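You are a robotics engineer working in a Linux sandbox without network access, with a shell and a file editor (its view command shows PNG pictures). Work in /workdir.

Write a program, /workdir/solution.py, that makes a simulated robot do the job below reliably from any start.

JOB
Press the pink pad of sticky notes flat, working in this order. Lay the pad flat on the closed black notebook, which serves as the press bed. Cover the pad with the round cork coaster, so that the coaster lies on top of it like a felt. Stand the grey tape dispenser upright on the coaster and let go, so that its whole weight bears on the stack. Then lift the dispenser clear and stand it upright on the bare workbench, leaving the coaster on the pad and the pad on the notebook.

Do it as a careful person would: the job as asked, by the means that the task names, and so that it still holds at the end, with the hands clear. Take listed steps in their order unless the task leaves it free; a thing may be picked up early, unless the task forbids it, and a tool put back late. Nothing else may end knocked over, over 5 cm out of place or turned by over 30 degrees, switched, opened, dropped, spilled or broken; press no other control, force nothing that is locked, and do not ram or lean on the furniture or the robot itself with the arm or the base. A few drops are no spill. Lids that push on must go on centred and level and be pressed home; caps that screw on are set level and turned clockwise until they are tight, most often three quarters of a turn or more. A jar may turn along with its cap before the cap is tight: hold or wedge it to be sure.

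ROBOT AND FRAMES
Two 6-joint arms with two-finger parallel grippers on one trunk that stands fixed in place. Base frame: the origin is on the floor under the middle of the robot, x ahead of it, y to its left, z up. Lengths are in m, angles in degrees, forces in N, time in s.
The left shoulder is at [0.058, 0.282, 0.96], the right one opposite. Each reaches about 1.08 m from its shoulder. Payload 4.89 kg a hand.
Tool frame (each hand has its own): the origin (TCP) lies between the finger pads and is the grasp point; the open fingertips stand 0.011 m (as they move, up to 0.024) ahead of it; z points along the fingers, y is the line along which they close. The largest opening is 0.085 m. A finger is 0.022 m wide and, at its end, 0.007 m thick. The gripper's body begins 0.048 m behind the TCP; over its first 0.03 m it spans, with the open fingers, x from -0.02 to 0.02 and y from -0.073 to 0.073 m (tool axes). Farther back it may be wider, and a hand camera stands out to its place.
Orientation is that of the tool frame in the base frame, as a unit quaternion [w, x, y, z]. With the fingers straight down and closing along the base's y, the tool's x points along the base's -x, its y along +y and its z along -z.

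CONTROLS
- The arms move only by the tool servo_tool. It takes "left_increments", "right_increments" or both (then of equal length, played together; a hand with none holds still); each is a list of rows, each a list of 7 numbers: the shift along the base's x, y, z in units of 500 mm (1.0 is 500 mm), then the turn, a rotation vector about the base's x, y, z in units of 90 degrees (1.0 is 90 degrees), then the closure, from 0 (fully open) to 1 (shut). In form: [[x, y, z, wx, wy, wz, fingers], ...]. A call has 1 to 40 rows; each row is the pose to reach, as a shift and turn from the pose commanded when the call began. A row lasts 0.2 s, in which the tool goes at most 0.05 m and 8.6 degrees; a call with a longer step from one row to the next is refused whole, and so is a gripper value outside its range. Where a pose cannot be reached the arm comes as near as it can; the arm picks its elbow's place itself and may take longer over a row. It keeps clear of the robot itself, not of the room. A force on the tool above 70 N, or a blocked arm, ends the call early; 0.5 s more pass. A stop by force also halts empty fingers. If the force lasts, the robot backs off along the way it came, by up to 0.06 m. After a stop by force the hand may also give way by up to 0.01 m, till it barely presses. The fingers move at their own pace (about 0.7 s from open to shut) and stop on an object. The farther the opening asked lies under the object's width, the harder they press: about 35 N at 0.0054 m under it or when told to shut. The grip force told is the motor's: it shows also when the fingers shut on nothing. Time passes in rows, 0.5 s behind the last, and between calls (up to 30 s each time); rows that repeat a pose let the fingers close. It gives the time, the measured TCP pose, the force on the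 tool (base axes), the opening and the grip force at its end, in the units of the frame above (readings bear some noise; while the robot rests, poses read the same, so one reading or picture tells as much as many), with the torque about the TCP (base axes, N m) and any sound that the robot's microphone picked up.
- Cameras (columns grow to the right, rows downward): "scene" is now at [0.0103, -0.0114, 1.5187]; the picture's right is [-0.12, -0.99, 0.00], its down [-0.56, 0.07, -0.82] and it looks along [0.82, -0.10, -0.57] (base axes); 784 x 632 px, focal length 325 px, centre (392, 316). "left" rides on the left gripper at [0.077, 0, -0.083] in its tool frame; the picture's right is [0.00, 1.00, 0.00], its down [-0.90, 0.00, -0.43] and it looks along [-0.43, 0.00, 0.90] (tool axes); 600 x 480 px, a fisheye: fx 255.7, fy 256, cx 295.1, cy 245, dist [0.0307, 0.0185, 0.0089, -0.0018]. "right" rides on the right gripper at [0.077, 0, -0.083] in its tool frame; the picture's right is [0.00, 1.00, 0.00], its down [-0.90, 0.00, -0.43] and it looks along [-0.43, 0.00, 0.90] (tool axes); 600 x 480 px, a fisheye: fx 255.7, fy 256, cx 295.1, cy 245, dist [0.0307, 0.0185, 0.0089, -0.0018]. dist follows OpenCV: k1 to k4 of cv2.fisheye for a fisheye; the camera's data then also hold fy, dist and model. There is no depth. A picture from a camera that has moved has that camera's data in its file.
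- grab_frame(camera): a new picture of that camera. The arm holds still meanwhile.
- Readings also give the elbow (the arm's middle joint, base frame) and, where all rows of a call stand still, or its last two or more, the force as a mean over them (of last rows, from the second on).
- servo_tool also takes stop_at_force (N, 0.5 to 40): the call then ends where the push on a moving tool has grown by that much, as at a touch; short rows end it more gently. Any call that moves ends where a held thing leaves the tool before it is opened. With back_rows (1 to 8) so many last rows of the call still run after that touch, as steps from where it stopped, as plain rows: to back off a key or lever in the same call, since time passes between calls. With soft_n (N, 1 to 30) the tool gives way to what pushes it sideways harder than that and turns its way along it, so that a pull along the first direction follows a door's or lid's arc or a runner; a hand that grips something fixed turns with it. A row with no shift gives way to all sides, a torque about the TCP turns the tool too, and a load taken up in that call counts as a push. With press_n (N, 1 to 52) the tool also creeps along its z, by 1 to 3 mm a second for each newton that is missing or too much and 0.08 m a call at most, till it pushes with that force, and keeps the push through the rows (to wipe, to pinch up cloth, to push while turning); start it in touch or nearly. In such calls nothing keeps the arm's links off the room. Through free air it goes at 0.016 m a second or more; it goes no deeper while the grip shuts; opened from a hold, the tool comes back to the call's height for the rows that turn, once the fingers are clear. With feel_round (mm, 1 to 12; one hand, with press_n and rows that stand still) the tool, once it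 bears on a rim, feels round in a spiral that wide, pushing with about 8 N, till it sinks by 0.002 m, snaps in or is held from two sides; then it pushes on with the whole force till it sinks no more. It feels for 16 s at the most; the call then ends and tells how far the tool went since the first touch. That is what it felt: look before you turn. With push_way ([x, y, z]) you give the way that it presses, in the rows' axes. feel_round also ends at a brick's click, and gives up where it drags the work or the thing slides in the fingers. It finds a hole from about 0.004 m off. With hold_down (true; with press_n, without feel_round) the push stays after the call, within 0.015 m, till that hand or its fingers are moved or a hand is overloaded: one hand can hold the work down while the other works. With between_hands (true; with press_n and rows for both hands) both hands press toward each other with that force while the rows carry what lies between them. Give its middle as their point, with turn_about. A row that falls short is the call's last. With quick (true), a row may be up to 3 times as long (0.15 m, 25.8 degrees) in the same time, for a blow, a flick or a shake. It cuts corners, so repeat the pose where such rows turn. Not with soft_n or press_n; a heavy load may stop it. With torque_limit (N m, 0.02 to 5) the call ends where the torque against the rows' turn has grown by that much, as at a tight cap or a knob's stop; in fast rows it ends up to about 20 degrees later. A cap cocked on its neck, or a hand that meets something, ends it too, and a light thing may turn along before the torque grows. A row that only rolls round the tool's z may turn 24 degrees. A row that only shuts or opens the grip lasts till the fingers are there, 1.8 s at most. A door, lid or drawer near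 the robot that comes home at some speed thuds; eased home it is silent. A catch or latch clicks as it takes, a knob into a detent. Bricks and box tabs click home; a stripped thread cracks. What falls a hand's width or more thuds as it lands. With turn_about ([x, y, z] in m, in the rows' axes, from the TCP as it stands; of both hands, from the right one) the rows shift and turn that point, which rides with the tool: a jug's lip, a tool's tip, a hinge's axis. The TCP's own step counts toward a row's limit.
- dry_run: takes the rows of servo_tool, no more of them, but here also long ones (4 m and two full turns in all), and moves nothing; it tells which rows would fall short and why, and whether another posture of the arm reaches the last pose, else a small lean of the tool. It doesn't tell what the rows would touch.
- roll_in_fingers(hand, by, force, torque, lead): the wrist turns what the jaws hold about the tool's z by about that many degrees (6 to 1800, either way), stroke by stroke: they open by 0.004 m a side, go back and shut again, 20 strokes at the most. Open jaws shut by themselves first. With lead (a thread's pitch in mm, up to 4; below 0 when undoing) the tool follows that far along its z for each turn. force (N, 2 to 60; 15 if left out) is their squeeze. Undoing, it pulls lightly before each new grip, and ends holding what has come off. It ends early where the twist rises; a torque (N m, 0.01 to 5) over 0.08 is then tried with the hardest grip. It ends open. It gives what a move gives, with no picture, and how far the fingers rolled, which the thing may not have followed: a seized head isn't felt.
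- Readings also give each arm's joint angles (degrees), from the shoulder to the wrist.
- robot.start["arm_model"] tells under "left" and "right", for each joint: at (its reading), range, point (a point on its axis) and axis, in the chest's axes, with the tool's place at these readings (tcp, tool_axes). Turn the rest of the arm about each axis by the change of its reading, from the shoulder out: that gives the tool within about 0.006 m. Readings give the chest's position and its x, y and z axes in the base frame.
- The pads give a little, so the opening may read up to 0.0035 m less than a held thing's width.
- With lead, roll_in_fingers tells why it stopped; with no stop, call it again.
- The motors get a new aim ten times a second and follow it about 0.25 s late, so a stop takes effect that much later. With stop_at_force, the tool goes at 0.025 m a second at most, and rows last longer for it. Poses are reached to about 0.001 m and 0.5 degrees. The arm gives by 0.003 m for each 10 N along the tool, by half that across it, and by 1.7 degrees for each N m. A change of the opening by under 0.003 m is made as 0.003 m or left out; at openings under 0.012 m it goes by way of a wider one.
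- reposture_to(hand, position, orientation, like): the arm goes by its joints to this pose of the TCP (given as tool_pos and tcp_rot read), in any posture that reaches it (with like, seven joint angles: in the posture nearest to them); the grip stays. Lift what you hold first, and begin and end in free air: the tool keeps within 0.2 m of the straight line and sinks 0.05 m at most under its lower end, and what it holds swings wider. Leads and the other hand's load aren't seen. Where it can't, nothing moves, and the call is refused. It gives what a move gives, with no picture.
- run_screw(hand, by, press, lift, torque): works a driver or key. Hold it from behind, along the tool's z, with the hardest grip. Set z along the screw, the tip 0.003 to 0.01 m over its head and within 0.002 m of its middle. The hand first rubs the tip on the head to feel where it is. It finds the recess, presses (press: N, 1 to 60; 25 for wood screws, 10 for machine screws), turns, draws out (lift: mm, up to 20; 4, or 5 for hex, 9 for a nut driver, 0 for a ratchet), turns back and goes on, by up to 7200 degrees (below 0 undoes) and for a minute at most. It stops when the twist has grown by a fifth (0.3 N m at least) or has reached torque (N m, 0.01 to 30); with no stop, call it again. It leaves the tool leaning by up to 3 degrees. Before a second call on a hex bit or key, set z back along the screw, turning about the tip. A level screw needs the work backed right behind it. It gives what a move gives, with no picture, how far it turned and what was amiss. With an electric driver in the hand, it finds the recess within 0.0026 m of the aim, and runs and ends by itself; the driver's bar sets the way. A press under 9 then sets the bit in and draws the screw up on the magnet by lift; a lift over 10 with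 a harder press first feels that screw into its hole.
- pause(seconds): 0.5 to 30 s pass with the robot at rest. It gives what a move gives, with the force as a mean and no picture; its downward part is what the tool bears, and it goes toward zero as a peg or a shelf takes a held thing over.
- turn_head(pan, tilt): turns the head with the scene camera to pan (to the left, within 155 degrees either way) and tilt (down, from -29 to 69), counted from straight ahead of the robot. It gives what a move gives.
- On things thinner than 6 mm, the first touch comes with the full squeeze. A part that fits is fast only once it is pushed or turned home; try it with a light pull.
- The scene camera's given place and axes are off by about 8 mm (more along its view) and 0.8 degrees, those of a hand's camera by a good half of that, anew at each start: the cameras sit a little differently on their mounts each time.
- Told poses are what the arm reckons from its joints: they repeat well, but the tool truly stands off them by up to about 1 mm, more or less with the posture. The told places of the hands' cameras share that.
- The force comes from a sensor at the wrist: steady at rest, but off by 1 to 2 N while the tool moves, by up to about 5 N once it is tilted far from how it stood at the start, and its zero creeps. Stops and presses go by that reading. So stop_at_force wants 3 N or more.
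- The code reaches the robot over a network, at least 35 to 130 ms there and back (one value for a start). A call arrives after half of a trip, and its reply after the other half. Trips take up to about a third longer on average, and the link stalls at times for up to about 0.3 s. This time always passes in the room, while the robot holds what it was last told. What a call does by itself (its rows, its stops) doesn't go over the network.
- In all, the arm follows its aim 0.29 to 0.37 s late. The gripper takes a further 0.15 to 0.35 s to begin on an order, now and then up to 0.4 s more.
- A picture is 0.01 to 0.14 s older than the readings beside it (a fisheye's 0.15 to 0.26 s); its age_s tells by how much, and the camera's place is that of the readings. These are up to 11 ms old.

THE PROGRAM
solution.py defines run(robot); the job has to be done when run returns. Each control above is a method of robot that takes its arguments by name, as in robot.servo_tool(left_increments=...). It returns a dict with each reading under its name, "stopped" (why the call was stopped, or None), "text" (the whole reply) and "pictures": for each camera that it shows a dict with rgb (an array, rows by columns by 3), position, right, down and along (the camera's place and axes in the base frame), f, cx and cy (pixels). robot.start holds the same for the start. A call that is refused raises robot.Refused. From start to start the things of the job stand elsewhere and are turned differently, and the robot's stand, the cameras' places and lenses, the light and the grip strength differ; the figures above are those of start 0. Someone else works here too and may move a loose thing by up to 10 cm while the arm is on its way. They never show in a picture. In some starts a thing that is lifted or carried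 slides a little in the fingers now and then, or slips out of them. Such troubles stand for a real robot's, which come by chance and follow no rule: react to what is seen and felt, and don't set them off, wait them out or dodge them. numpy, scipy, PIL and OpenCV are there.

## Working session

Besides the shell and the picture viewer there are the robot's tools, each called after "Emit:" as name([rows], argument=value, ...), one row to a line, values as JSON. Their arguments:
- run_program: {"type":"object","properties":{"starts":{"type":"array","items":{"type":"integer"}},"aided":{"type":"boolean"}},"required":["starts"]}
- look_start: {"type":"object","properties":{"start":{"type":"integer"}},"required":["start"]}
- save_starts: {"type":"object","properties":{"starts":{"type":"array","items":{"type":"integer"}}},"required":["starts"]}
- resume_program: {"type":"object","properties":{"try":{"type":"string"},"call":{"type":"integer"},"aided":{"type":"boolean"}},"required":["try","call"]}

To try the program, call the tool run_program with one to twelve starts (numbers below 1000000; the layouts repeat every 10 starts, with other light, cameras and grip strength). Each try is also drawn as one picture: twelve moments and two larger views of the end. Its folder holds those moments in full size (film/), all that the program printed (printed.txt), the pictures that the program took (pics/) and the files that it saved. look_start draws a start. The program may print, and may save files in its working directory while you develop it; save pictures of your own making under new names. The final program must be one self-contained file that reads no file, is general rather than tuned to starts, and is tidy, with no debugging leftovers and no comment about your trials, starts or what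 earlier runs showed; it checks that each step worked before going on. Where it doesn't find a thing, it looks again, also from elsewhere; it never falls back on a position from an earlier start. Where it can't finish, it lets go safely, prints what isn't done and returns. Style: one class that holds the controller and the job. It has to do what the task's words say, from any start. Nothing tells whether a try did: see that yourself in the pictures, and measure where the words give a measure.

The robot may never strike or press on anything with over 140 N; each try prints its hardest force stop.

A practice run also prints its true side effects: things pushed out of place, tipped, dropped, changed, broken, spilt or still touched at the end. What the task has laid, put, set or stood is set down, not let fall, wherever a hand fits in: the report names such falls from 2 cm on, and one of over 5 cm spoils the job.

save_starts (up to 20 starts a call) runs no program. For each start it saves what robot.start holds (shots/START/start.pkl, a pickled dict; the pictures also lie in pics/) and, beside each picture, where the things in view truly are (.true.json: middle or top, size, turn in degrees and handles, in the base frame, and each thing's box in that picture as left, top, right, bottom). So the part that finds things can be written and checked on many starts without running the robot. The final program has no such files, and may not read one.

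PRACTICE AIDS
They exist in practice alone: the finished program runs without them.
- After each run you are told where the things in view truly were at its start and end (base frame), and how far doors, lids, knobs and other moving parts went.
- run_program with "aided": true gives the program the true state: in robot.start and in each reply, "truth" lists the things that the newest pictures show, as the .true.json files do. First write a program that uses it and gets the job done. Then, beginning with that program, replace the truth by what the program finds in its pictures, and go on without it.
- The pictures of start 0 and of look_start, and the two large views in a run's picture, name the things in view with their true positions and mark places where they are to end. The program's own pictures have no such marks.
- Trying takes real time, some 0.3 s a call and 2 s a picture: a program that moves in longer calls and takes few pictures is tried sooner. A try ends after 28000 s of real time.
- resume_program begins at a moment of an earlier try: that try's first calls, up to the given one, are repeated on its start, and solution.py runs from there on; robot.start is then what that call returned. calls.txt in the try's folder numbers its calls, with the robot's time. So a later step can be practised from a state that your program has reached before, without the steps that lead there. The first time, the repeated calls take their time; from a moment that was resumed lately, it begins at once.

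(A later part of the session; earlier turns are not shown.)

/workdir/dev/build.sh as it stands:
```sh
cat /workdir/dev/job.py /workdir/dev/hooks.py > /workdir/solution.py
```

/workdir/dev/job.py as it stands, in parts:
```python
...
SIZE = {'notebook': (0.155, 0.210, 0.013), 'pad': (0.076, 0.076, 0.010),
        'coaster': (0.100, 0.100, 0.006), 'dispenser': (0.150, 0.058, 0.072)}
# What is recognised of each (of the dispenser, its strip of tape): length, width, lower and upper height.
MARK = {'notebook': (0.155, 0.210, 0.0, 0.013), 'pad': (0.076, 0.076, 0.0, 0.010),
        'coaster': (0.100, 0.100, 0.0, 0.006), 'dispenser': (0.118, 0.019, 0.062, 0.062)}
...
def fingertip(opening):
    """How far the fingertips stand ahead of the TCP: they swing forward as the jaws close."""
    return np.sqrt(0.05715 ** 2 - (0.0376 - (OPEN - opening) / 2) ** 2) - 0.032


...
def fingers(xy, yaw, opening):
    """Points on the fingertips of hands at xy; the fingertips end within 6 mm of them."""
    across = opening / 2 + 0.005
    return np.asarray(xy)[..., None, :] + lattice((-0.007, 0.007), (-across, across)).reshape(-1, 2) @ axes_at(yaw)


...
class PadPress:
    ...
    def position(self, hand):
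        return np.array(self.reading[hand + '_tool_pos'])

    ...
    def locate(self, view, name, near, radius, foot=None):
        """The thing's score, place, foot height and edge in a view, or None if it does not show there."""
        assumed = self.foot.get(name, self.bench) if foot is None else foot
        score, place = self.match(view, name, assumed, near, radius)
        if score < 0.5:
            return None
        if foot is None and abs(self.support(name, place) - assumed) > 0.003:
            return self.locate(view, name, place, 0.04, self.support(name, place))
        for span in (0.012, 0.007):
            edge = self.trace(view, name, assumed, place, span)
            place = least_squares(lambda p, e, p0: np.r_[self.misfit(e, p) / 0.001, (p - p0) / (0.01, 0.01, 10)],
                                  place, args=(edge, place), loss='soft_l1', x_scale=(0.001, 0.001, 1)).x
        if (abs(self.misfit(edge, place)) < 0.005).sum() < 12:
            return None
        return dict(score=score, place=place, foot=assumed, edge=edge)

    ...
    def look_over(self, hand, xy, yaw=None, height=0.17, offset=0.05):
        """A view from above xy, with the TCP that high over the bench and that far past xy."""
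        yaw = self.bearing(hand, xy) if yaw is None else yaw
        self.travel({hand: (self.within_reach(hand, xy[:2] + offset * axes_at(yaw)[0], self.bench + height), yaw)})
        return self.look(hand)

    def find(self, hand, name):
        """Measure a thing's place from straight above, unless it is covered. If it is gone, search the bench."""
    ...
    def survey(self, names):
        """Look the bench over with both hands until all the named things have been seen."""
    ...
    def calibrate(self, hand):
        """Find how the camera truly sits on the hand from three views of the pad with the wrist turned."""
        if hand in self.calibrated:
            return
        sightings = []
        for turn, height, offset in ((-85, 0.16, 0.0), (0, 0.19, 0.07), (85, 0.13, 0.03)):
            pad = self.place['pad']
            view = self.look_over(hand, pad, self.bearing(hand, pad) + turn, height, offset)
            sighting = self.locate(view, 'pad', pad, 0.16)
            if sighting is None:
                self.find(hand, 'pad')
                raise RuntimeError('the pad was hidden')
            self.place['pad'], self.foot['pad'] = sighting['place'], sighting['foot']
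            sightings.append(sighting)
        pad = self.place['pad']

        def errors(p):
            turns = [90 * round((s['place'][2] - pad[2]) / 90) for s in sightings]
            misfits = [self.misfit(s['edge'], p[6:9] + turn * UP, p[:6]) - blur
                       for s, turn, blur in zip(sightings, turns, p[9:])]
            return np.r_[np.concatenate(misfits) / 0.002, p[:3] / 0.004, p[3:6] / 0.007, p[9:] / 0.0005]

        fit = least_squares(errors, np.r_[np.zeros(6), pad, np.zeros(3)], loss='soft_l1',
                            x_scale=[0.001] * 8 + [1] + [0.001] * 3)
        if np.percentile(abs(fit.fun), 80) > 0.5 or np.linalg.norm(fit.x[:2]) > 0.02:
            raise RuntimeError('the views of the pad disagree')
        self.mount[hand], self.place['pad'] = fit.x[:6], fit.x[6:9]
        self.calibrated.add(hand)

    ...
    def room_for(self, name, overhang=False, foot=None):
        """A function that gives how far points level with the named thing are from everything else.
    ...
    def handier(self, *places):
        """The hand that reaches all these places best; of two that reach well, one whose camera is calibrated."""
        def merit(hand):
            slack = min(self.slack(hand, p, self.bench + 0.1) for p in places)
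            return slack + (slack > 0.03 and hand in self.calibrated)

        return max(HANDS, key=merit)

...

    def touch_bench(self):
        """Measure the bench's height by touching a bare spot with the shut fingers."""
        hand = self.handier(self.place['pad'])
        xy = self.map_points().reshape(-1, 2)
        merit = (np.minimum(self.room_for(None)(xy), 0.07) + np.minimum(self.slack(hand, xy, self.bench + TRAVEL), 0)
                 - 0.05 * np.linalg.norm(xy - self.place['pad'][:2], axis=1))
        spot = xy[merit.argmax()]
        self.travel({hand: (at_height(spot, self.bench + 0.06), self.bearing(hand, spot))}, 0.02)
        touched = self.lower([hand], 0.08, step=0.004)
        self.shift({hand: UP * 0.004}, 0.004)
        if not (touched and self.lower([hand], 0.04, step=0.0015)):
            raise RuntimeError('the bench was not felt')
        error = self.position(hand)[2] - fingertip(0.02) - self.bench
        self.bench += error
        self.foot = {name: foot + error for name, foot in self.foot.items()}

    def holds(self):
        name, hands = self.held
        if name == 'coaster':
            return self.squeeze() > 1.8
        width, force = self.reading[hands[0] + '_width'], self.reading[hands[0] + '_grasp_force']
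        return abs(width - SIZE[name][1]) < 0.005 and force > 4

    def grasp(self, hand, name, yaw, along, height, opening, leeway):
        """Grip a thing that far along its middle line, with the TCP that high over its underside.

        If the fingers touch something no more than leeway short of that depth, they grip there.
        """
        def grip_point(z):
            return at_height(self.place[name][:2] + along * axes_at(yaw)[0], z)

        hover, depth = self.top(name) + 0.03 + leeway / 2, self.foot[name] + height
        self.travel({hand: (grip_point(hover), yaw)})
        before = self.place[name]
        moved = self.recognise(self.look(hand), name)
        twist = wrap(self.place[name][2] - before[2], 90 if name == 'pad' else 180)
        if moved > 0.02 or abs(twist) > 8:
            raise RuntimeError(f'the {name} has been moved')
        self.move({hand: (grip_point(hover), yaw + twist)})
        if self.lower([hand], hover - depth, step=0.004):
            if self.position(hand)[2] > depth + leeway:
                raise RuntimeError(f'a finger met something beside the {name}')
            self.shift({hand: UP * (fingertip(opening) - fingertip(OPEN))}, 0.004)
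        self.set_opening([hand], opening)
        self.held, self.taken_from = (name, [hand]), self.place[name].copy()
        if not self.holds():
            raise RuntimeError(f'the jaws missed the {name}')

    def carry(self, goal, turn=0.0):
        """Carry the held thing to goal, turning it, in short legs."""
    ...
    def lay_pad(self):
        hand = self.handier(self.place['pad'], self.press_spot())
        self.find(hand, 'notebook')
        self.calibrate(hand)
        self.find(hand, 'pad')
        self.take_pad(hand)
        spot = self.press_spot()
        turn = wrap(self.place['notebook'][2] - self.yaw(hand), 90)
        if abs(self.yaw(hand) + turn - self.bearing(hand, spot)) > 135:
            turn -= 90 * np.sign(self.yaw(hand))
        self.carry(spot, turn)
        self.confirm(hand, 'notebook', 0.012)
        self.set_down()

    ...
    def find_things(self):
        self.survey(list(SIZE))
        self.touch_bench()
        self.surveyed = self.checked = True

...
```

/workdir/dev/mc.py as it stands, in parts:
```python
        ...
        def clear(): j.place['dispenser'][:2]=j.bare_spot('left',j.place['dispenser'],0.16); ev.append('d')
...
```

```bash
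cd /workdir; python - <<'E'
s=open('dev/job.py').read()
def rep(a,b,n=1):
    global s
    assert s.count(a)==n,(a,s.count(a)); s=s.replace(a,b)
rep("""# What is recognised of each (of the dispenser, its strip of tape): length, width, lower and upper height.
MARK = {'notebook': (0.155, 0.210, 0.0, 0.013),""","""# What is recognised of each (the notebook's cover, the dispenser's tape): length, width, lower and upper height.
MARK = {'notebook': (0.150, 0.210, 0.0, 0.013),""")
rep("        for span in (0.012, 0.007):\n","        for span in (0.02, 0.01) if name == 'notebook' else (0.012, 0.007):\n")
rep('''        """Find how the camera truly sits on the hand from three views of the pad with the wrist turned."""
        if hand in self.calibrated:
            return
''','''        """Find how the camera truly sits on the hand from three views of the pad with the wrist turned."""
        if hand in self.calibrated:
            return
        if not self.calibrated:
            self.touch_bench(hand)
''')
rep('''    def touch_bench(self):
        """Measure the bench's height by touching a bare spot with the shut fingers."""
        hand = self.handier(self.place['pad'])
''','''    def touch_bench(self, hand):
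        """Measure the bench's height by touching a bare spot with the shut fingers, and see that it was bare."""
''')
rep('''        error = self.position(hand)[2] - fingertip(0.02) - self.bench
        self.bench += error
''','''        error = self.position(hand)[2] - fingertip(0.02) - self.bench
        self.look_over(hand, spot)
        if self.room_for(None)(spot) < 0.025:
            raise RuntimeError('something lay where the bench was felt')
        self.bench += error
''')
rep('''        if not self.holds():
            raise RuntimeError(f'the jaws missed the {name}')
''','''        if not self.holds():
            self.calibrated.clear()
            raise RuntimeError(f'the jaws missed the {name}')
''')
rep('''        self.find(hand, 'notebook')
        self.calibrate(hand)
        self.find(hand, 'pad')
''','''        self.calibrate(hand)
        self.find(hand, 'notebook')
        self.find(hand, 'pad')
''')
rep('''        self.survey(list(SIZE))
        self.touch_bench()
''','''        self.survey(list(SIZE))
''')
open('dev/job.py','w').write(s)
E
for k in 131 132 135; do echo == $k; grep -B7 -A3 '^!! carry' runs/019_start$k/log.txt | grep -v " pic " | cut -c1-200; done
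```

```text
== 131
 29 47s servo r3 [0.6798, -0.2789, 0.7988] F[0.3, 0.2, -0.2] w0.0851 g0.0  
 30 49s servo r6 [0.6797, -0.279, 0.7757] F[-0.1, 0.1, 0.1] w0.0851 g0.0  
 31 51s servo r4 [0.6798, -0.279, 0.7759] F[0.0, -0.2, 0.2] w0.076 g17.9 T[0.02, -0.02, 0.01] 
>> carry [0.74780922 0.05711943] -17.99203971196509
 32 53s servo r4 [0.6797, -0.2786, 0.7933] F[0.2, -0.2, -1.4] w0.076 g17.6 T[0.05, 0.04, -0.01] 
 33 54s servo r6 [0.6908, -0.2223, 0.7937] F[0.2, -0.1, -0.8] w0.076 g17.5 T[0.03, 0.02, 0.0] 
 34 56s servo r6 [0.6982, -0.184, 0.7935] F[0.1, -0.1, -0.3] w0.0733 g0.1  stopped in row 5 (right hand): the held thing left the tool; the commanded pose is now the measured one
!! carry RuntimeError('the pad slipped on the way')
!! lay_pad RuntimeError('the pad slipped on the way')
>> recover
 35 58s servo r4 [0.6983, -0.184, 0.7936] F[-0.2, -0.2, -0.3] w0.0851 g0.1  
--
>> carry [  0.74457666   0.06074957 -10.29115761]
170 266s servo l4 [0.7633, 0.5051, 0.8086] F[0.5, -0.1, -0.6] w0.0581 g22.8 T[0.04, 0.1, 0.0] 
171 268s servo l6 [0.7614, 0.45, 0.8084] F[0.5, 0.0, -0.5] w0.0581 g22.8 T[0.02, 0.09, 0.0] 
      slide 15.7 
173 271s servo l3 [0.7614, 0.4501, 0.8252] F[0.2, -0.3, -6.3] w0.0581 g22.4 T[0.06, 0.06, 0.0] 
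174 273s servo l6 [0.7584, 0.3938, 0.8273] F[-2.0, 0.4, 5.0] w0.0471 g2.0  stopped in row 6 (left hand): the held thing left the tool; the commanded pose is now the measured one
!! carry RuntimeError('the dispenser slipped on the way')
!! weigh_down RuntimeError('the dispenser slipped on the way')
>> recover
175 275s servo l4 [0.7588, 0.3937, 0.8268] F[0.1, 0.0, 0.1] w0.0851 g0.1  
== 132
 29 46s servo r3 [0.7134, -0.4211, 0.7996] F[0.1, 0.2, 0.2] w0.0853 g0.0  
 30 48s servo r6 [0.7134, -0.4212, 0.7761] F[-0.4, 0.2, 0.0] w0.0853 g0.1  
 31 50s servo r4 [0.7134, -0.4212, 0.7763] F[0.1, 0.2, 0.4] w0.076 g16.1 T[-0.02, 0.03, 0.02] 
>> carry [ 0.73770086 -0.10670656] 24.036491998346207
 32 52s servo r4 [0.7138, -0.4211, 0.7939] F[0.0, -0.4, -0.7] w0.076 g16.8 T[0.08, 0.0, 0.03] 
 33 54s servo r6 [0.7175, -0.3694, 0.794] F[0.2, -0.7, -0.5] w0.076 g16.4 T[0.09, 0.04, 0.03] 
 34 55s servo r6 [0.722, -0.3156, 0.7939] F[0.1, -0.8, -0.1] w0.0736 g0.1  stopped in row 6 (right hand): the held thing left the tool; the commanded pose is now the measured one
!! carry RuntimeError('the pad slipped on the way')
!! lay_pad RuntimeError('the pad slipped on the way')
>> recover
 35 57s servo r4 [0.7219, -0.3155, 0.7938] F[-0.1, -0.9, 0.3] w0.0853 g0.1  
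== 135
      slide 0.0 
191 315s servo l6 [0.7275, 0.1373, 0.8127] F[0.6, -4.3, 2.2] w0.0581 g15.7 T[-0.3, 0.12, -0.08] 
>> set_down
193 316s servo l5 [0.7275, 0.1386, 0.8128] F[-1.1, -1.0, -4.2] w0.0581 g42.6 T[0.02, -0.05, -0.04] stopped in row 3 (left hand): TOUCH; the
194 318s servo l4 [0.7268, 0.1393, 0.8128] F[-0.1, 0.3, -0.5] w0.0852 g0.0  
195 320s servo l4 [0.7266, 0.1391, 0.9088] F[-0.1, 0.2, -0.7] w0.0852 g0.1  
!! carry RuntimeError('the dispenser slid in the fingers')
!! put_away RuntimeError('the dispenser slid in the fingers')
>> recover
>> check_things
```

```bash
cd /workdir; awk 'length>120' dev/job.py; sh dev/build.sh; python -c "import solution"
```

```text
(no output)
```

Emit:
run_program(starts=[138,241,242,243,244,245,246,247,248,249,250])

```text
start 138: the program ran to its end; ended at 505 s after 321 calls; force stops 0; side effects: none; picture: runs/020_start138/film.png
truly, at the start (base frame, m): sticky notes middle [0.837, -0.193, 0.765], turned 61.0 degrees; notebook middle [0.758, 0.034, 0.766], turned -84.0 degrees; coaster middle [0.753, 0.209, 0.763], turned 157.0 degrees; tape dispenser middle [0.731, 0.458, 0.796], turned 61.0 degrees; plywood workbench top [0.97, -0.05, 0.76], turned 180.0 degrees; remote dim key middle [0.932, -0.138, 0.771], slid to -0.0 (shut 0.0, open 0.002); light strip remote middle [0.94, -0.105, 0.765], turned 180.0 degrees; remote colour key middle [0.945, -0.107, 0.771], slid to -0.0 (shut 0.0, open 0.002); rechargeable battery middle [0.956, -0.201, 0.771], turned -176.0 degrees; rechargeable battery middle [0.957, -0.247, 0.771], turned -12.0 degrees; rechargeable battery middle [0.963, -0.218, 0.771], turned -177.0 degrees; battery tray middle [0.96, -0.24, 0.767], turned 180.0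 degrees; teal memory stick middle [0.914, -0.01, 0.764], turned -108.0 degrees; remote power key middle [0.957, -0.077, 0.771], slid to -0.0 (shut 0.0, open 0.002); rechargeable battery middle [0.964, -0.276, 0.771], turned -167.0 degrees; orange memory stick middle [0.922, 0.027, 0.764], turned -76.0 degrees
truly, at the end (base frame, m): sticky notes middle [0.756, 0.029, 0.778], turned 96.0 degrees; notebook middle [0.758, 0.034, 0.766], turned -84.0 degrees; coaster middle [0.756, 0.029, 0.786], turned 161.0 degrees; tape dispenser middle [0.727, 0.449, 0.796], turned 63.0 degrees; plywood workbench top [0.97, -0.05, 0.76], turned 180.0 degrees; teal memory stick middle [0.914, -0.01, 0.764], turned -108.0 degrees; orange memory stick middle [0.922, 0.027, 0.764], turned -76.0 degrees; remote power key middle [0.957, -0.077, 0.771], slid to -0.0 (shut 0.0, open 0.002); remote colour key middle [0.945, -0.107, 0.771], slid to -0.0 (shut 0.0, open 0.002); light strip remote middle [0.94, -0.105, 0.765], turned 180.0 degrees; remote dim key middle [0.932, -0.138, 0.771], slid to -0.0 (shut 0.0, open 0.002); mobile phone middle [0.965, 0.137, 0.764], turned -156.0 degrees; rechargeable battery middle [0.956, -0.201, 0.771], turned -176.0 degrees; rechargeable battery middle [0.963, -0.218, 0.771], turned -177.0 degrees; wireless charging pad middle [1.072, -0.05, 0.764], turned 180.0 degrees; battery tray middle [0.96, -0.24, 0.767], turned 180.0 degrees
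truly, parts that move: remote dim key slides from 0 (shut) to 2 (open) mm: -0 at the start, -0 to -0 on the way, -0 at the end; remote colour key slides from 0 (shut) to 2 (open) mm: -0 at the start, -0 to -0 on the way, -0 at the end; remote power key slides from 0 (shut) to 2 (open) mm: -0 at the start, -0 to -0 on the way, -0 at the end; copier power key slides from 0 (shut) to 2 (open) mm: -0 at the start, -0 to -0 on the way, -0 at the end; copier copy key slides from 0 (shut) to 2 (open) mm: -0 at the start, -0 to -0 on the way, -0 at the end; spray bottle trigger turns from 0 (shut) to 20 (open) degrees: -0 at the start, -0 to -0 on the way, -0 at the end
While trying to lay the pad on the notebook: the pad slipped on the way.
While trying to lay the pad on the notebook: the pad slipped on the way.
While trying to cover the pad with the coaster: the coaster slipped on the way.
While trying to stand the dispenser on the coaster: the dispenser slid in the fingers.
The pad has been pressed.

start 241: the program ran to its end; ended at 469 s after 318 calls; force stops 0; side effects: none; picture: runs/020_start241/film.png
truly, at the start (base frame, m): sticky notes middle [0.681, -0.277, 0.765], turned -175.0 degrees; notebook middle [0.743, 0.062, 0.766], turned -105.0 degrees; coaster middle [0.706, 0.255, 0.763], turned 88.0 degrees; tape dispenser middle [0.71, 0.463, 0.796], turned -39.0 degrees; plywood workbench top [0.97, -0.05, 0.76], turned 180.0 degrees; light strip remote middle [0.94, -0.105, 0.765], turned 180.0 degrees
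truly, at the end (base frame, m): sticky notes middle [0.742, 0.058, 0.778], turned 166.0 degrees; notebook middle [0.743, 0.062, 0.766], turned -105.0 degrees; coaster middle [0.742, 0.059, 0.786], turned 73.0 degrees; tape dispenser middle [0.721, 0.463, 0.796], turned -39.0 degrees; plywood workbench top [0.97, -0.05, 0.76], turned 180.0 degrees; teal memory stick middle [0.914, -0.01, 0.764], turned -108.0 degrees; orange memory stick middle [0.922, 0.027, 0.764], turned -76.0 degrees; remote power key middle [0.957, -0.077, 0.771], slid to -0.0 (shut 0.0, open 0.002); remote colour key middle [0.945, -0.107, 0.771], slid to -0.0 (shut 0.0, open 0.002); light strip remote middle [0.94, -0.105, 0.765], turned 180.0 degrees; mobile phone middle [0.965, 0.137, 0.764], turned -156.0 degrees; remote dim key middle [0.932, -0.138, 0.771], slid to -0.0 (shut 0.0, open 0.002); rechargeable battery middle [0.956, -0.201, 0.771], turned -176.0 degrees; rechargeable battery middle [0.963, -0.218, 0.771], turned -177.0 degrees; wireless charging pad middle [1.072, -0.05, 0.764], turned 180.0 degrees; sponge middle [1.1, 0.105, 0.776]
truly, parts that move: copier power key slides from 0 (shut) to 2 (open) mm: -0 at the start, -0 to -0 on the way, -0 at the end; copier copy key slides from 0 (shut) to 2 (open) mm: -0 at the start, -0 to -0 on the way, -0 at the end; remote dim key slides from 0 (shut) to 2 (open) mm: -0 at the start, -0 to -0 on the way, -0 at the end; remote colour key slides from 0 (shut) to 2 (open) mm: -0 at the start, -0 to -0 on the way, -0 at the end; remote power key slides from 0 (shut) to 2 (open) mm: -0 at the start, -0 to -0 on the way, -0 at the end; spray bottle trigger turns from 0 (shut) to 20 (open) degrees: -0 at the start, -0 to -0 on the way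, -0 at the end
While trying to cover the pad with the coaster: the coaster has been moved.
While trying to cover the pad with the coaster: the coaster slipped as it was lifted.
While trying to stand the dispenser on the coaster: the dispenser slipped as it was lifted.
The pad has been pressed.

start 242: the program ran to its end; ended at 339 s after 219 calls; force stops 0; side effects: none; picture: runs/020_start242/film.png
truly, at the start (base frame, m): sticky notes middle [0.713, -0.42, 0.765], turned -108.0 degrees; notebook middle [0.739, -0.108, 0.766], turned 95.0 degrees; coaster middle [0.747, 0.094, 0.763], turned -57.0 degrees; tape dispenser middle [0.748, 0.329, 0.796], turned -87.0 degrees; plywood workbench top [0.97, -0.15, 0.76], turned 180.0 degrees; rechargeable battery middle [0.957, -0.347, 0.771], turned -12.0 degrees; remote dim key middle [0.932, -0.238, 0.771], slid to -0.0 (shut 0.0, open 0.002); rechargeable battery middle [0.956, -0.301, 0.771], turned -176.0 degrees; rechargeable battery middle [0.964, -0.376, 0.771], turned -167.0 degrees; rechargeable battery middle [0.963, -0.318, 0.771], turned -177.0 degrees; battery tray middle [0.96, -0.34, 0.767], turned 180.0 degrees; remote colour key middle [0.945, -0.207, 0.771], slid to -0.0 (shut 0.0, open 0.002); light strip remote middle [0.94, -0.205, 0.765], turned 180.0 degrees; spare drive middle [0.959, -0.493, 0.763], turned 22.0 degrees; teal memory stick middle [0.914, -0.11, 0.764], turned -108.0 degrees; games drive middle [0.949, -0.608, 0.763], turned 4.0 degrees
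truly, at the end (base frame, m): sticky notes middle [0.739, -0.106, 0.778], turned -84.0 degrees; notebook middle [0.739, -0.108, 0.766], turned 95.0 degrees; coaster middle [0.739, -0.105, 0.786], turned -54.0 degrees; tape dispenser middle [0.749, 0.329, 0.796], turned -86.0 degrees; plywood workbench top [0.97, -0.15, 0.76], turned 180.0 degrees; teal memory stick middle [0.914, -0.11, 0.764], turned -108.0 degrees; orange memory stick middle [0.922, -0.073, 0.764], turned -76.0 degrees; remote power key middle [0.957, -0.177, 0.771], slid to -0.0 (shut 0.0, open 0.002); remote colour key middle [0.945, -0.207, 0.771], slid to -0.0 (shut 0.0, open 0.002); light strip remote middle [0.94, -0.205, 0.765], turned 180.0 degrees; remote dim key middle [0.932, -0.238, 0.771], slid to -0.0 (shut 0.0, open 0.002); mobile phone middle [0.965, 0.037, 0.764], turned -156.0 degrees; rechargeable battery middle [0.956, -0.301, 0.771], turned -176.0 degrees; rechargeable battery middle [0.963, -0.318, 0.771], turned -177.0 degrees; wireless charging pad middle [1.072, -0.15, 0.764], turned 180.0 degrees; battery tray middle [0.96, -0.34, 0.767], turned 180.0 degrees
truly, parts that move: remote dim key slides from 0 (shut) to 2 (open) mm: -0 at the start, -0 to -0 on the way, -0 at the end; remote colour key slides from 0 (shut) to 2 (open) mm: -0 at the start, -0 to -0 on the way, -0 at the end; remote power key slides from 0 (shut) to 2 (open) mm: -0 at the start, -0 to -0 on the way, -0 at the end; copier power key slides from 0 (shut) to 2 (open) mm: -0 at the start, -0 to -0 on the way, -0 at the end; copier copy key slides from 0 (shut) to 2 (open) mm: -0 at the start, -0 to -0 on the way, -0 at the end
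While trying to lay the pad on the notebook: the pad slipped on the way.
The pad has been pressed.

start 243: the program ran to its end; ended at 341 s after 220 calls; force stops 0; side effects: none; picture: runs/020_start243/film.png
truly, at the start (base frame, m): sticky notes middle [0.753, -0.415, 0.765], turned 21.0 degrees; notebook middle [0.735, -0.201, 0.766], turned -108.0 degrees; coaster middle [0.801, 0.299, 0.763], turned -36.0 degrees; tape dispenser middle [0.66, 0.327, 0.796], turned -70.0 degrees; plywood workbench top [0.97, -0.1, 0.76], turned 180.0 degrees; remote dim key middle [0.932, -0.188, 0.771], slid to -0.0 (shut 0.0, open 0.002); remote colour key middle [0.945, -0.157, 0.771], slid to -0.0 (shut 0.0, open 0.002); light strip remote middle [0.94, -0.155, 0.765], turned 180.0 degrees; rechargeable battery middle [0.956, -0.251, 0.771], turned -176.0 degrees; teal memory stick middle [0.914, -0.06, 0.764], turned -108.0 degrees; remote power key middle [0.957, -0.127, 0.771], slid to -0.0 (shut 0.0, open 0.002); rechargeable battery middle [0.963, -0.268, 0.771], turned -177.0 degrees; rechargeable battery middle [0.957, -0.297, 0.771], turned -12.0 degrees; battery tray middle [0.96, -0.29, 0.767], turned 180.0 degrees; orange memory stick middle [0.922, -0.023, 0.764], turned -76.0 degrees; rechargeable battery middle [0.964, -0.326, 0.771], turned -167.0 degrees
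truly, at the end (base frame, m): sticky notes middle [0.707, -0.186, 0.778], turned -18.0 degrees; notebook middle [0.735, -0.201, 0.766], turned -108.0 degrees; coaster middle [0.708, -0.187, 0.786], turned -39.0 degrees; tape dispenser middle [0.691, 0.325, 0.796], turned -69.0 degrees; plywood workbench top [0.97, -0.1, 0.76], turned 180.0 degrees; remote dim key middle [0.932, -0.188, 0.771], slid to -0.0 (shut 0.0, open 0.002); remote colour key middle [0.945, -0.157, 0.771], slid to -0.0 (shut 0.0, open 0.002); light strip remote middle [0.94, -0.155, 0.765], turned 180.0 degrees; remote power key middle [0.957, -0.127, 0.771], slid to -0.0 (shut 0.0, open 0.002); rechargeable battery middle [0.956, -0.251, 0.771], turned -176.0 degrees; teal memory stick middle [0.914, -0.06, 0.764], turned -108.0 degrees; rechargeable battery middle [0.963, -0.268, 0.771], turned -177.0 degrees; rechargeable battery middle [0.957, -0.297, 0.771], turned -12.0 degrees; battery tray middle [0.96, -0.29, 0.767], turned 180.0 degrees; orange memory stick middle [0.922, -0.023, 0.764], turned -76.0 degrees; rechargeable battery middle [0.964, -0.326, 0.771], turned -167.0 degrees
truly, parts that move: remote dim key slides from 0 (shut) to 2 (open) mm: -0 at the start, -0 to -0 on the way, -0 at the end; remote colour key slides from 0 (shut) to 2 (open) mm: -0 at the start, -0 to -0 on the way, -0 at the end; remote power key slides from 0 (shut) to 2 (open) mm: -0 at the start, -0 to -0 on the way, -0 at the end; copier power key slides from 0 (shut) to 2 (open) mm: -0 at the start, -0 to -0 on the way, -0 at the end; copier copy key slides from 0 (shut) to 2 (open) mm: -0 at the start, -0 to -0 on the way, -0 at the end
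The pad has been pressed.

start 244: the program ran to its end; ended at 472 s after 282 calls; force stops 0; side effects: none; picture: runs/020_start244/film.png
truly, at the start (base frame, m): sticky notes middle [0.767, -0.213, 0.765], turned -76.0 degrees; notebook middle [0.758, -0.002, 0.766], turned 101.0 degrees; coaster middle [0.765, 0.216, 0.763], turned -80.0 degrees; tape dispenser middle [0.786, 0.467, 0.796], turned 78.0 degrees; plywood workbench top [1.02, -0.1, 0.76], turned 180.0 degrees
truly, at the end (base frame, m): sticky notes middle [0.755, 0.0, 0.778], turned -79.0 degrees; notebook middle [0.758, -0.002, 0.766], turned 101.0 degrees; coaster middle [0.755, 0.0, 0.786], turned -81.0 degrees; tape dispenser middle [0.785, 0.439, 0.796], turned 79.0 degrees; plywood workbench top [1.02, -0.1, 0.76], turned 180.0 degrees; teal memory stick middle [0.964, -0.06, 0.764], turned -108.0 degrees; orange memory stick middle [0.972, -0.023, 0.764], turned -76.0 degrees; remote power key middle [1.007, -0.127, 0.771], slid to -0.0 (shut 0.0, open 0.002); light strip remote middle [0.99, -0.155, 0.765], turned 180.0 degrees; remote colour key middle [0.995, -0.157, 0.771], slid to -0.0 (shut 0.0, open 0.002); remote dim key middle [0.982, -0.188, 0.771], slid to -0.0 (shut 0.0, open 0.002); mobile phone middle [1.015, 0.087, 0.764], turned -156.0 degrees; rechargeable battery middle [1.006, -0.252, 0.771], turned -176.0 degrees; rechargeable battery middle [1.013, -0.269, 0.771], turned -177.0 degrees; battery tray middle [1.01, -0.29, 0.767], turned 180.0 degrees; rechargeable battery middle [1.007, -0.297, 0.771], turned -12.0 degrees
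truly, parts that move: copier power key slides from 0 (shut) to 2 (open) mm: -0 at the start, -0 to -0 on the way, -0 at the end; copier copy key slides from 0 (shut) to 2 (open) mm: -0 at the start, -0 to -0 on the way, -0 at the end; remote dim key slides from 0 (shut) to 2 (open) mm: -0 at the start, -0 to -0 on the way, -0 at the end; remote colour key slides from 0 (shut) to 2 (open) mm: -0 at the start, -0 to -0 on the way, -0 at the end; remote power key slides from 0 (shut) to 2 (open) mm: -0 at the start, -0 to -0 on the way, -0 at the end
While trying to cover the pad with the coaster: the coaster slipped on the way.
While trying to cover the pad with the coaster: the coaster has been moved.
While trying to stand the dispenser on the coaster: the dispenser slid in the fingers.
The pad has been pressed.

start 245: the program ran to its end; ended at 375 s after 233 calls; force stops 0; side effects: none; picture: runs/020_start245/film.png
truly, at the start (base frame, m): sticky notes middle [0.803, -0.496, 0.765], turned -100.0 degrees; notebook middle [0.743, -0.146, 0.766], turned 50.0 degrees; coaster middle [0.81, 0.151, 0.763], turned -12.0 degrees; tape dispenser middle [0.704, 0.419, 0.796], turned -2.0 degrees; plywood workbench top [0.97, -0.15, 0.76], turned 180.0 degrees; remote dim key middle [0.932, -0.238, 0.771], slid to -0.0 (shut 0.0, open 0.002); rechargeable battery middle [0.956, -0.301, 0.771], turned -176.0 degrees; rechargeable battery middle [0.957, -0.347, 0.771], turned -12.0 degrees; rechargeable battery middle [0.963, -0.318, 0.771], turned -177.0 degrees; battery tray middle [0.96, -0.34, 0.767], turned 180.0 degrees; light strip remote middle [0.94, -0.205, 0.765], turned 180.0 degrees; remote colour key middle [0.945, -0.207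, 0.771], slid to -0.0 (shut 0.0, open 0.002); rechargeable battery middle [0.964, -0.376, 0.771], turned -167.0 degrees; remote power key middle [0.957, -0.177, 0.771], slid to -0.0 (shut 0.0, open 0.002); teal memory stick middle [0.914, -0.11, 0.764], turned -108.0 degrees; mobile phone middle [0.965, 0.037, 0.764], turned -156.0 degrees
truly, at the end (base frame, m): sticky notes middle [0.74, -0.142, 0.778], turned -131.0 degrees; notebook middle [0.743, -0.146, 0.766], turned 50.0 degrees; coaster middle [0.741, -0.142, 0.786], turned -12.0 degrees; tape dispenser middle [0.719, 0.419, 0.796], turned -2.0 degrees; plywood workbench top [0.97, -0.15, 0.76], turned 180.0 degrees; teal memory stick middle [0.914, -0.11, 0.764], turned -108.0 degrees; orange memory stick middle [0.922, -0.073, 0.764], turned -76.0 degrees; remote power key middle [0.957, -0.177, 0.771], slid to -0.0 (shut 0.0, open 0.002); remote colour key middle [0.945, -0.207, 0.771], slid to -0.0 (shut 0.0, open 0.002); light strip remote middle [0.94, -0.205, 0.765], turned 180.0 degrees; remote dim key middle [0.932, -0.238, 0.771], slid to -0.0 (shut 0.0, open 0.002); mobile phone middle [0.965, 0.037, 0.764], turned -156.0 degrees; rechargeable battery middle [0.956, -0.301, 0.771], turned -176.0 degrees; rechargeable battery middle [0.963, -0.318, 0.771], turned -177.0 degrees; rechargeable battery middle [0.957, -0.347, 0.771], turned -12.0 degrees; battery tray middle [0.96, -0.34, 0.767], turned 180.0 degrees
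truly, parts that move: remote dim key slides from 0 (shut) to 2 (open) mm: -0 at the start, -0 to -0 on the way, -0 at the end; remote colour key slides from 0 (shut) to 2 (open) mm: -0 at the start, -0 to -0 on the way, -0 at the end; remote power key slides from 0 (shut) to 2 (open) mm: -0 at the start, -0 to -0 on the way, -0 at the end; copier power key slides from 0 (shut) to 2 (open) mm: -0 at the start, -0 to -0 on the way, -0 at the end; copier copy key slides from 0 (shut) to 2 (open) mm: -0 at the start, -0 to -0 on the way, -0 at the end; copier erase key slides from 0 (shut) to 2 (open) mm: -0 at the start, -0 to -0 on the way, -0 at the end
While trying to lay the pad on the notebook: the pad has been moved.
The pad has been pressed.

start 246: the program ran to its end; ended at 442 s after 273 calls; force stops 0; side effects: none; picture: runs/020_start246/film.png
truly, at the start (base frame, m): sticky notes middle [0.766, -0.462, 0.765], turned -121.0 degrees; notebook middle [0.743, 0.004, 0.766], turned 96.0 degrees; coaster middle [0.777, 0.157, 0.763], turned 88.0 degrees; tape dispenser middle [0.719, 0.332, 0.796], turned 99.0 degrees; plywood workbench top [1.02, -0.1, 0.76], turned 180.0 degrees; remote dim key middle [0.982, -0.188, 0.771], slid to -0.0 (shut 0.0, open 0.002); rechargeable battery middle [1.006, -0.252, 0.771], turned -176.0 degrees; light strip remote middle [0.99, -0.155, 0.765], turned 180.0 degrees; rechargeable battery middle [1.007, -0.297, 0.771], turned -12.0 degrees; rechargeable battery middle [1.013, -0.269, 0.771], turned -177.0 degrees; battery tray middle [1.01, -0.29, 0.767], turned 180.0 degrees; rechargeable battery middle [1.014, -0.326, 0.771], turned -167.0 degrees; teal memory stick middle [0.964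, -0.06, 0.764], turned -108.0 degrees
truly, at the end (base frame, m): sticky notes middle [0.739, 0.005, 0.778], turned -85.0 degrees; notebook middle [0.743, 0.004, 0.766], turned 96.0 degrees; coaster middle [0.739, 0.006, 0.786], turned 94.0 degrees; tape dispenser middle [0.729, 0.333, 0.796], turned 99.0 degrees; plywood workbench top [1.02, -0.1, 0.76], turned 180.0 degrees; teal memory stick middle [0.964, -0.06, 0.764], turned -108.0 degrees; orange memory stick middle [0.972, -0.023, 0.764], turned -76.0 degrees; remote power key middle [1.007, -0.127, 0.771], slid to -0.0 (shut 0.0, open 0.002); light strip remote middle [0.99, -0.155, 0.765], turned 180.0 degrees; remote colour key middle [0.995, -0.157, 0.771], slid to -0.0 (shut 0.0, open 0.002); remote dim key middle [0.982, -0.188, 0.771], slid to -0.0 (shut 0.0, open 0.002); mobile phone middle [1.015, 0.087, 0.764], turned -156.0 degrees; rechargeable battery middle [1.006, -0.252, 0.771], turned -176.0 degrees; rechargeable battery middle [1.013, -0.269, 0.771], turned -177.0 degrees; battery tray middle [1.01, -0.29, 0.767], turned 180.0 degrees; rechargeable battery middle [1.007, -0.297, 0.771], turned -12.0 degrees
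truly, parts that move: remote dim key slides from 0 (shut) to 2 (open) mm: -0 at the start, -0 to -0 on the way, -0 at the end; copier power key slides from 0 (shut) to 2 (open) mm: -0 at the start, -0 to -0 on the way, -0 at the end; remote colour key slides from 0 (shut) to 2 (open) mm: -0 at the start, -0 to -0 on the way, -0 at the end; remote power key slides from 0 (shut) to 2 (open) mm: -0 at the start, -0 to -0 on the way, -0 at the end; copier copy key slides from 0 (shut) to 2 (open) mm: -0 at the start, -0 to -0 on the way, -0 at the end; copier erase key slides from 0 (shut) to 2 (open) mm: -0 at the start, -0 to -0 on the way, -0 at the end
While trying to cover the pad with the coaster: the coaster has been moved.
While trying to stand the dispenser on the coaster: the dispenser slipped on the way.
The pad has been pressed.

start 247: the program ran to its end; ended at 357 s after 211 calls; force stops 0; side effects: none; picture: runs/020_start247/film.png
truly, at the start (base frame, m): sticky notes middle [0.677, -0.329, 0.765], turned -88.0 degrees; notebook middle [0.739, -0.073, 0.766], turned 82.0 degrees; coaster middle [0.698, 0.109, 0.763], turned -129.0 degrees; tape dispenser middle [0.827, 0.157, 0.796], turned 96.0 degrees; plywood workbench top [0.97, -0.1, 0.76], turned 180.0 degrees; remote dim key middle [0.932, -0.188, 0.771], slid to -0.0 (shut 0.0, open 0.002); rechargeable battery middle [0.957, -0.297, 0.771], turned -12.0 degrees; rechargeable battery middle [0.956, -0.251, 0.771], turned -176.0 degrees; rechargeable battery middle [0.963, -0.268, 0.771], turned -177.0 degrees; mobile phone middle [0.965, 0.087, 0.764], turned -156.0 degrees; battery tray middle [0.96, -0.29, 0.767], turned 180.0 degrees; rechargeable battery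 middle [0.964, -0.326, 0.771], turned -167.0 degrees; remote colour key middle [0.945, -0.157, 0.771], slid to -0.0 (shut 0.0, open 0.002); light strip remote middle [0.94, -0.155, 0.765], turned 180.0 degrees; spare drive middle [0.959, -0.443, 0.763], turned 22.0 degrees; remote power key middle [0.957, -0.127, 0.771], slid to -0.0 (shut 0.0, open 0.002)
truly, at the end (base frame, m): sticky notes middle [0.738, -0.071, 0.778], turned -97.0 degrees; notebook middle [0.739, -0.073, 0.766], turned 82.0 degrees; coaster middle [0.737, -0.071, 0.786], turned -131.0 degrees; tape dispenser middle [0.828, 0.158, 0.796], turned 95.0 degrees; plywood workbench top [0.97, -0.1, 0.76], turned 180.0 degrees; teal memory stick middle [0.914, -0.06, 0.764], turned -108.0 degrees; orange memory stick middle [0.922, -0.023, 0.764], turned -76.0 degrees; remote power key middle [0.957, -0.127, 0.771], slid to -0.0 (shut 0.0, open 0.002); remote colour key middle [0.945, -0.157, 0.771], slid to -0.0 (shut 0.0, open 0.002); light strip remote middle [0.94, -0.155, 0.765], turned 180.0 degrees; remote dim key middle [0.932, -0.188, 0.771], slid to -0.0 (shut 0.0, open 0.002); mobile phone middle [0.965, 0.087, 0.764], turned -156.0 degrees; rechargeable battery middle [0.956, -0.251, 0.771], turned -176.0 degrees; rechargeable battery middle [0.963, -0.268, 0.771], turned -177.0 degrees; wireless charging pad middle [1.072, -0.1, 0.764], turned 180.0 degrees; battery tray middle [0.96, -0.29, 0.767], turned 180.0 degrees
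truly, parts that move: remote dim key slides from 0 (shut) to 2 (open) mm: -0 at the start, -0 to -0 on the way, -0 at the end; remote colour key slides from 0 (shut) to 2 (open) mm: -0 at the start, -0 to -0 on the way, -0 at the end; remote power key slides from 0 (shut) to 2 (open) mm: -0 at the start, -0 to -0 on the way, -0 at the end; spray bottle trigger turns from 0 (shut) to 20 (open) degrees: -0 at the start, -0 to -0 on the way, -0 at the end
While trying to cover the pad with the coaster: the coaster has been moved.
The pad has been pressed.

start 248: the program ran to its end; ended at 298 s after 184 calls; force stops 0; side effects: none; picture: runs/020_start248/film.png
truly, at the start (base frame, m): sticky notes middle [0.837, -0.193, 0.765], turned 61.0 degrees; notebook middle [0.758, 0.034, 0.766], turned -84.0 degrees; coaster middle [0.753, 0.209, 0.763], turned 157.0 degrees; tape dispenser middle [0.731, 0.458, 0.796], turned 61.0 degrees; plywood workbench top [0.97, -0.05, 0.76], turned 180.0 degrees; remote dim key middle [0.932, -0.138, 0.771], slid to -0.0 (shut 0.0, open 0.002); rechargeable battery middle [0.956, -0.201, 0.771], turned -176.0 degrees; rechargeable battery middle [0.957, -0.247, 0.771], turned -12.0 degrees; rechargeable battery middle [0.963, -0.218, 0.771], turned -177.0 degrees; remote colour key middle [0.945, -0.107, 0.771], slid to -0.0 (shut 0.0, open 0.002); light strip remote middle [0.94, -0.105, 0.765], turned 180.0 degrees; battery tray middle [0.96, -0.24, 0.767], turned 180.0 degrees; rechargeable battery middle [0.964, -0.276, 0.771], turned -167.0 degrees; remote power key middle [0.957, -0.077, 0.771], slid to -0.0 (shut 0.0, open 0.002); teal memory stick middle [0.914, -0.01, 0.764], turned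 -108.0 degrees; spare drive middle [0.959, -0.393, 0.763], turned 22.0 degrees
truly, at the end (base frame, m): sticky notes middle [0.758, 0.031, 0.778], turned 96.0 degrees; notebook middle [0.758, 0.034, 0.766], turned -84.0 degrees; coaster middle [0.759, 0.042, 0.786], turned 156.0 degrees; tape dispenser middle [0.733, 0.46, 0.796], turned 61.0 degrees; plywood workbench top [0.97, -0.05, 0.76], turned 180.0 degrees; teal memory stick middle [0.914, -0.01, 0.764], turned -108.0 degrees; orange memory stick middle [0.922, 0.027, 0.764], turned -76.0 degrees; remote power key middle [0.957, -0.077, 0.771], slid to -0.0 (shut 0.0, open 0.002); remote colour key middle [0.945, -0.107, 0.771], slid to -0.0 (shut 0.0, open 0.002); light strip remote middle [0.94, -0.105, 0.765], turned 180.0 degrees; remote dim key middle [0.932, -0.138, 0.771], slid to -0.0 (shut 0.0, open 0.002); mobile phone middle [0.965, 0.137, 0.764], turned -156.0 degrees; rechargeable battery middle [0.956, -0.201, 0.771], turned -176.0 degrees; rechargeable battery middle [0.963, -0.218, 0.771], turned -177.0 degrees; wireless charging pad middle [1.072, -0.05, 0.764], turned 180.0 degrees; battery tray middle [0.96, -0.24, 0.767], turned 180.0 degrees
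truly, parts that move: remote dim key slides from 0 (shut) to 2 (open) mm: -0 at the start, -0 to -0 on the way, -0 at the end; remote colour key slides from 0 (shut) to 2 (open) mm: -0 at the start, -0 to -0 on the way, -0 at the end; remote power key slides from 0 (shut) to 2 (open) mm: -0 at the start, -0 to -0 on the way, -0 at the end; copier power key slides from 0 (shut) to 2 (open) mm: -0 at the start, -0 to -0 on the way, -0 at the end; copier copy key slides from 0 (shut) to 2 (open) mm: -0 at the start, -0 to -0 on the way, -0 at the end
While trying to cover the pad with the coaster: the coaster slipped on the way.
While trying to take it back: the coaster slipped on the way.
The pad has been pressed.

start 249: the program ran to its end; ended at 513 s after 310 calls; force stops 0; side effects: none; picture: runs/020_start249/film.png
truly, at the start (base frame, m): sticky notes middle [0.827, -0.256, 0.765], turned -165.0 degrees; notebook middle [0.76, -0.09, 0.766], turned 180.0 degrees; coaster middle [0.817, 0.094, 0.763], turned 98.0 degrees; tape dispenser middle [0.745, 0.272, 0.796], turned -64.0 degrees; plywood workbench top [0.97, -0.15, 0.76], turned 180.0 degrees; remote dim key middle [0.932, -0.238, 0.771], slid to -0.0 (shut 0.0, open 0.002); remote colour key middle [0.945, -0.207, 0.771], slid to -0.0 (shut 0.0, open 0.002); light strip remote middle [0.94, -0.205, 0.765], turned 180.0 degrees; rechargeable battery middle [0.956, -0.301, 0.771], turned -176.0 degrees; rechargeable battery middle [0.957, -0.347, 0.771], turned -12.0 degrees; rechargeable battery middle [0.963, -0.318, 0.771], turned -177.0 degrees; battery tray middle [0.96, -0.34, 0.767], turned 180.0 degrees; teal memory stick middle [0.914, -0.11, 0.764], turned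 -108.0 degrees; rechargeable battery middle [0.964, -0.376, 0.771], turned -167.0 degrees; orange memory stick middle [0.922, -0.073, 0.764], turned -76.0 degrees
truly, at the end (base frame, m): sticky notes middle [0.758, -0.09, 0.778], turned 180.0 degrees; notebook middle [0.76, -0.09, 0.766], turned 180.0 degrees; coaster middle [0.759, -0.086, 0.786], turned 101.0 degrees; tape dispenser middle [0.697, 0.332, 0.796], turned -66.0 degrees; plywood workbench top [0.97, -0.15, 0.76], turned 180.0 degrees; orange memory stick middle [0.922, -0.073, 0.764], turned -76.0 degrees; teal memory stick middle [0.914, -0.11, 0.764], turned -108.0 degrees; remote power key middle [0.957, -0.177, 0.771], slid to -0.0 (shut 0.0, open 0.002); mobile phone middle [0.965, 0.037, 0.764], turned -156.0 degrees; remote colour key middle [0.945, -0.207, 0.771], slid to -0.0 (shut 0.0, open 0.002); light strip remote middle [0.94, -0.205, 0.765], turned 180.0 degrees; remote dim key middle [0.932, -0.238, 0.771], slid to -0.0 (shut 0.0, open 0.002); rechargeable battery middle [0.956, -0.301, 0.771], turned -176.0 degrees; wireless charging pad middle [1.072, -0.15, 0.764], turned 180.0 degrees; sponge middle [1.1, 0.005, 0.776]; rechargeable battery middle [0.963, -0.318, 0.771], turned -177.0 degrees
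truly, parts that move: remote dim key slides from 0 (shut) to 2 (open) mm: -0 at the start, -0 to -0 on the way, -0 at the end; remote colour key slides from 0 (shut) to 2 (open) mm: -0 at the start, -0 to -0 on the way, -0 at the end; remote power key slides from 0 (shut) to 2 (open) mm: -0 at the start, -0 to -0 on the way, -0 at the end
While trying to cover the pad with the coaster: the coaster has been moved.
While trying to stand the dispenser on the bare bench: the dispenser slid in the fingers.
While trying to stand the dispenser on the bare bench: the dispenser slipped on the way.
The pad has been pressed.

start 250: the program ran to its end; ended at 373 s after 229 calls; force stops 0; side effects: none; picture: runs/020_start250/film.png
truly, at the start (base frame, m): sticky notes middle [0.831, -0.413, 0.765], turned 109.0 degrees; notebook middle [0.727, -0.048, 0.766], turned 11.0 degrees; coaster middle [0.679, 0.202, 0.763], turned 73.0 degrees; tape dispenser middle [0.8, 0.433, 0.796], turned -67.0 degrees; plywood workbench top [0.97, -0.1, 0.76], turned 180.0 degrees; remote dim key middle [0.932, -0.188, 0.771], slid to -0.0 (shut 0.0, open 0.002)
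truly, at the end (base frame, m): sticky notes middle [0.728, -0.049, 0.778], turned 101.0 degrees; notebook middle [0.727, -0.048, 0.766], turned 11.0 degrees; coaster middle [0.729, -0.049, 0.786], turned 71.0 degrees; tape dispenser middle [0.801, 0.433, 0.796], turned -67.0 degrees; plywood workbench top [0.97, -0.1, 0.76], turned 180.0 degrees; teal memory stick middle [0.914, -0.06, 0.764], turned -108.0 degrees; orange memory stick middle [0.922, -0.023, 0.764], turned -76.0 degrees; remote power key middle [0.957, -0.127, 0.771], slid to -0.0 (shut 0.0, open 0.002); remote colour key middle [0.945, -0.157, 0.771], slid to -0.0 (shut 0.0, open 0.002); light strip remote middle [0.94, -0.155, 0.765], turned 180.0 degrees; mobile phone middle [0.965, 0.087, 0.764], turned -156.0 degrees; remote dim key middle [0.932, -0.188, 0.771], slid to -0.0 (shut 0.0, open 0.002); rechargeable battery middle [0.956, -0.251, 0.771], turned -176.0 degrees; rechargeable battery middle [0.963, -0.268, 0.771], turned -177.0 degrees; wireless charging pad middle [1.072, -0.1, 0.764], turned 180.0 degrees; sponge middle [1.1, 0.055, 0.776]
truly, parts that move: remote dim key slides from 0 (shut) to 2 (open) mm: -0 at the start, -0 to -0 on the way, -0 at the end; remote colour key slides from 0 (shut) to 2 (open) mm: -0 at the start, -0 to -0 on the way, -0 at the end; remote power key slides from 0 (shut) to 2 (open) mm: -0 at the start, -0 to -0 on the way, -0 at the end; copier power key slides from 0 (shut) to 2 (open) mm: -0 at the start, -0 to -0 on the way, -0 at the end; copier copy key slides from 0 (shut) to 2 (open) mm: -0 at the start, -0 to -0 on the way, -0 at the end
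While trying to lay the pad on the notebook: the pad slipped on the way.
The pad has been pressed.
```

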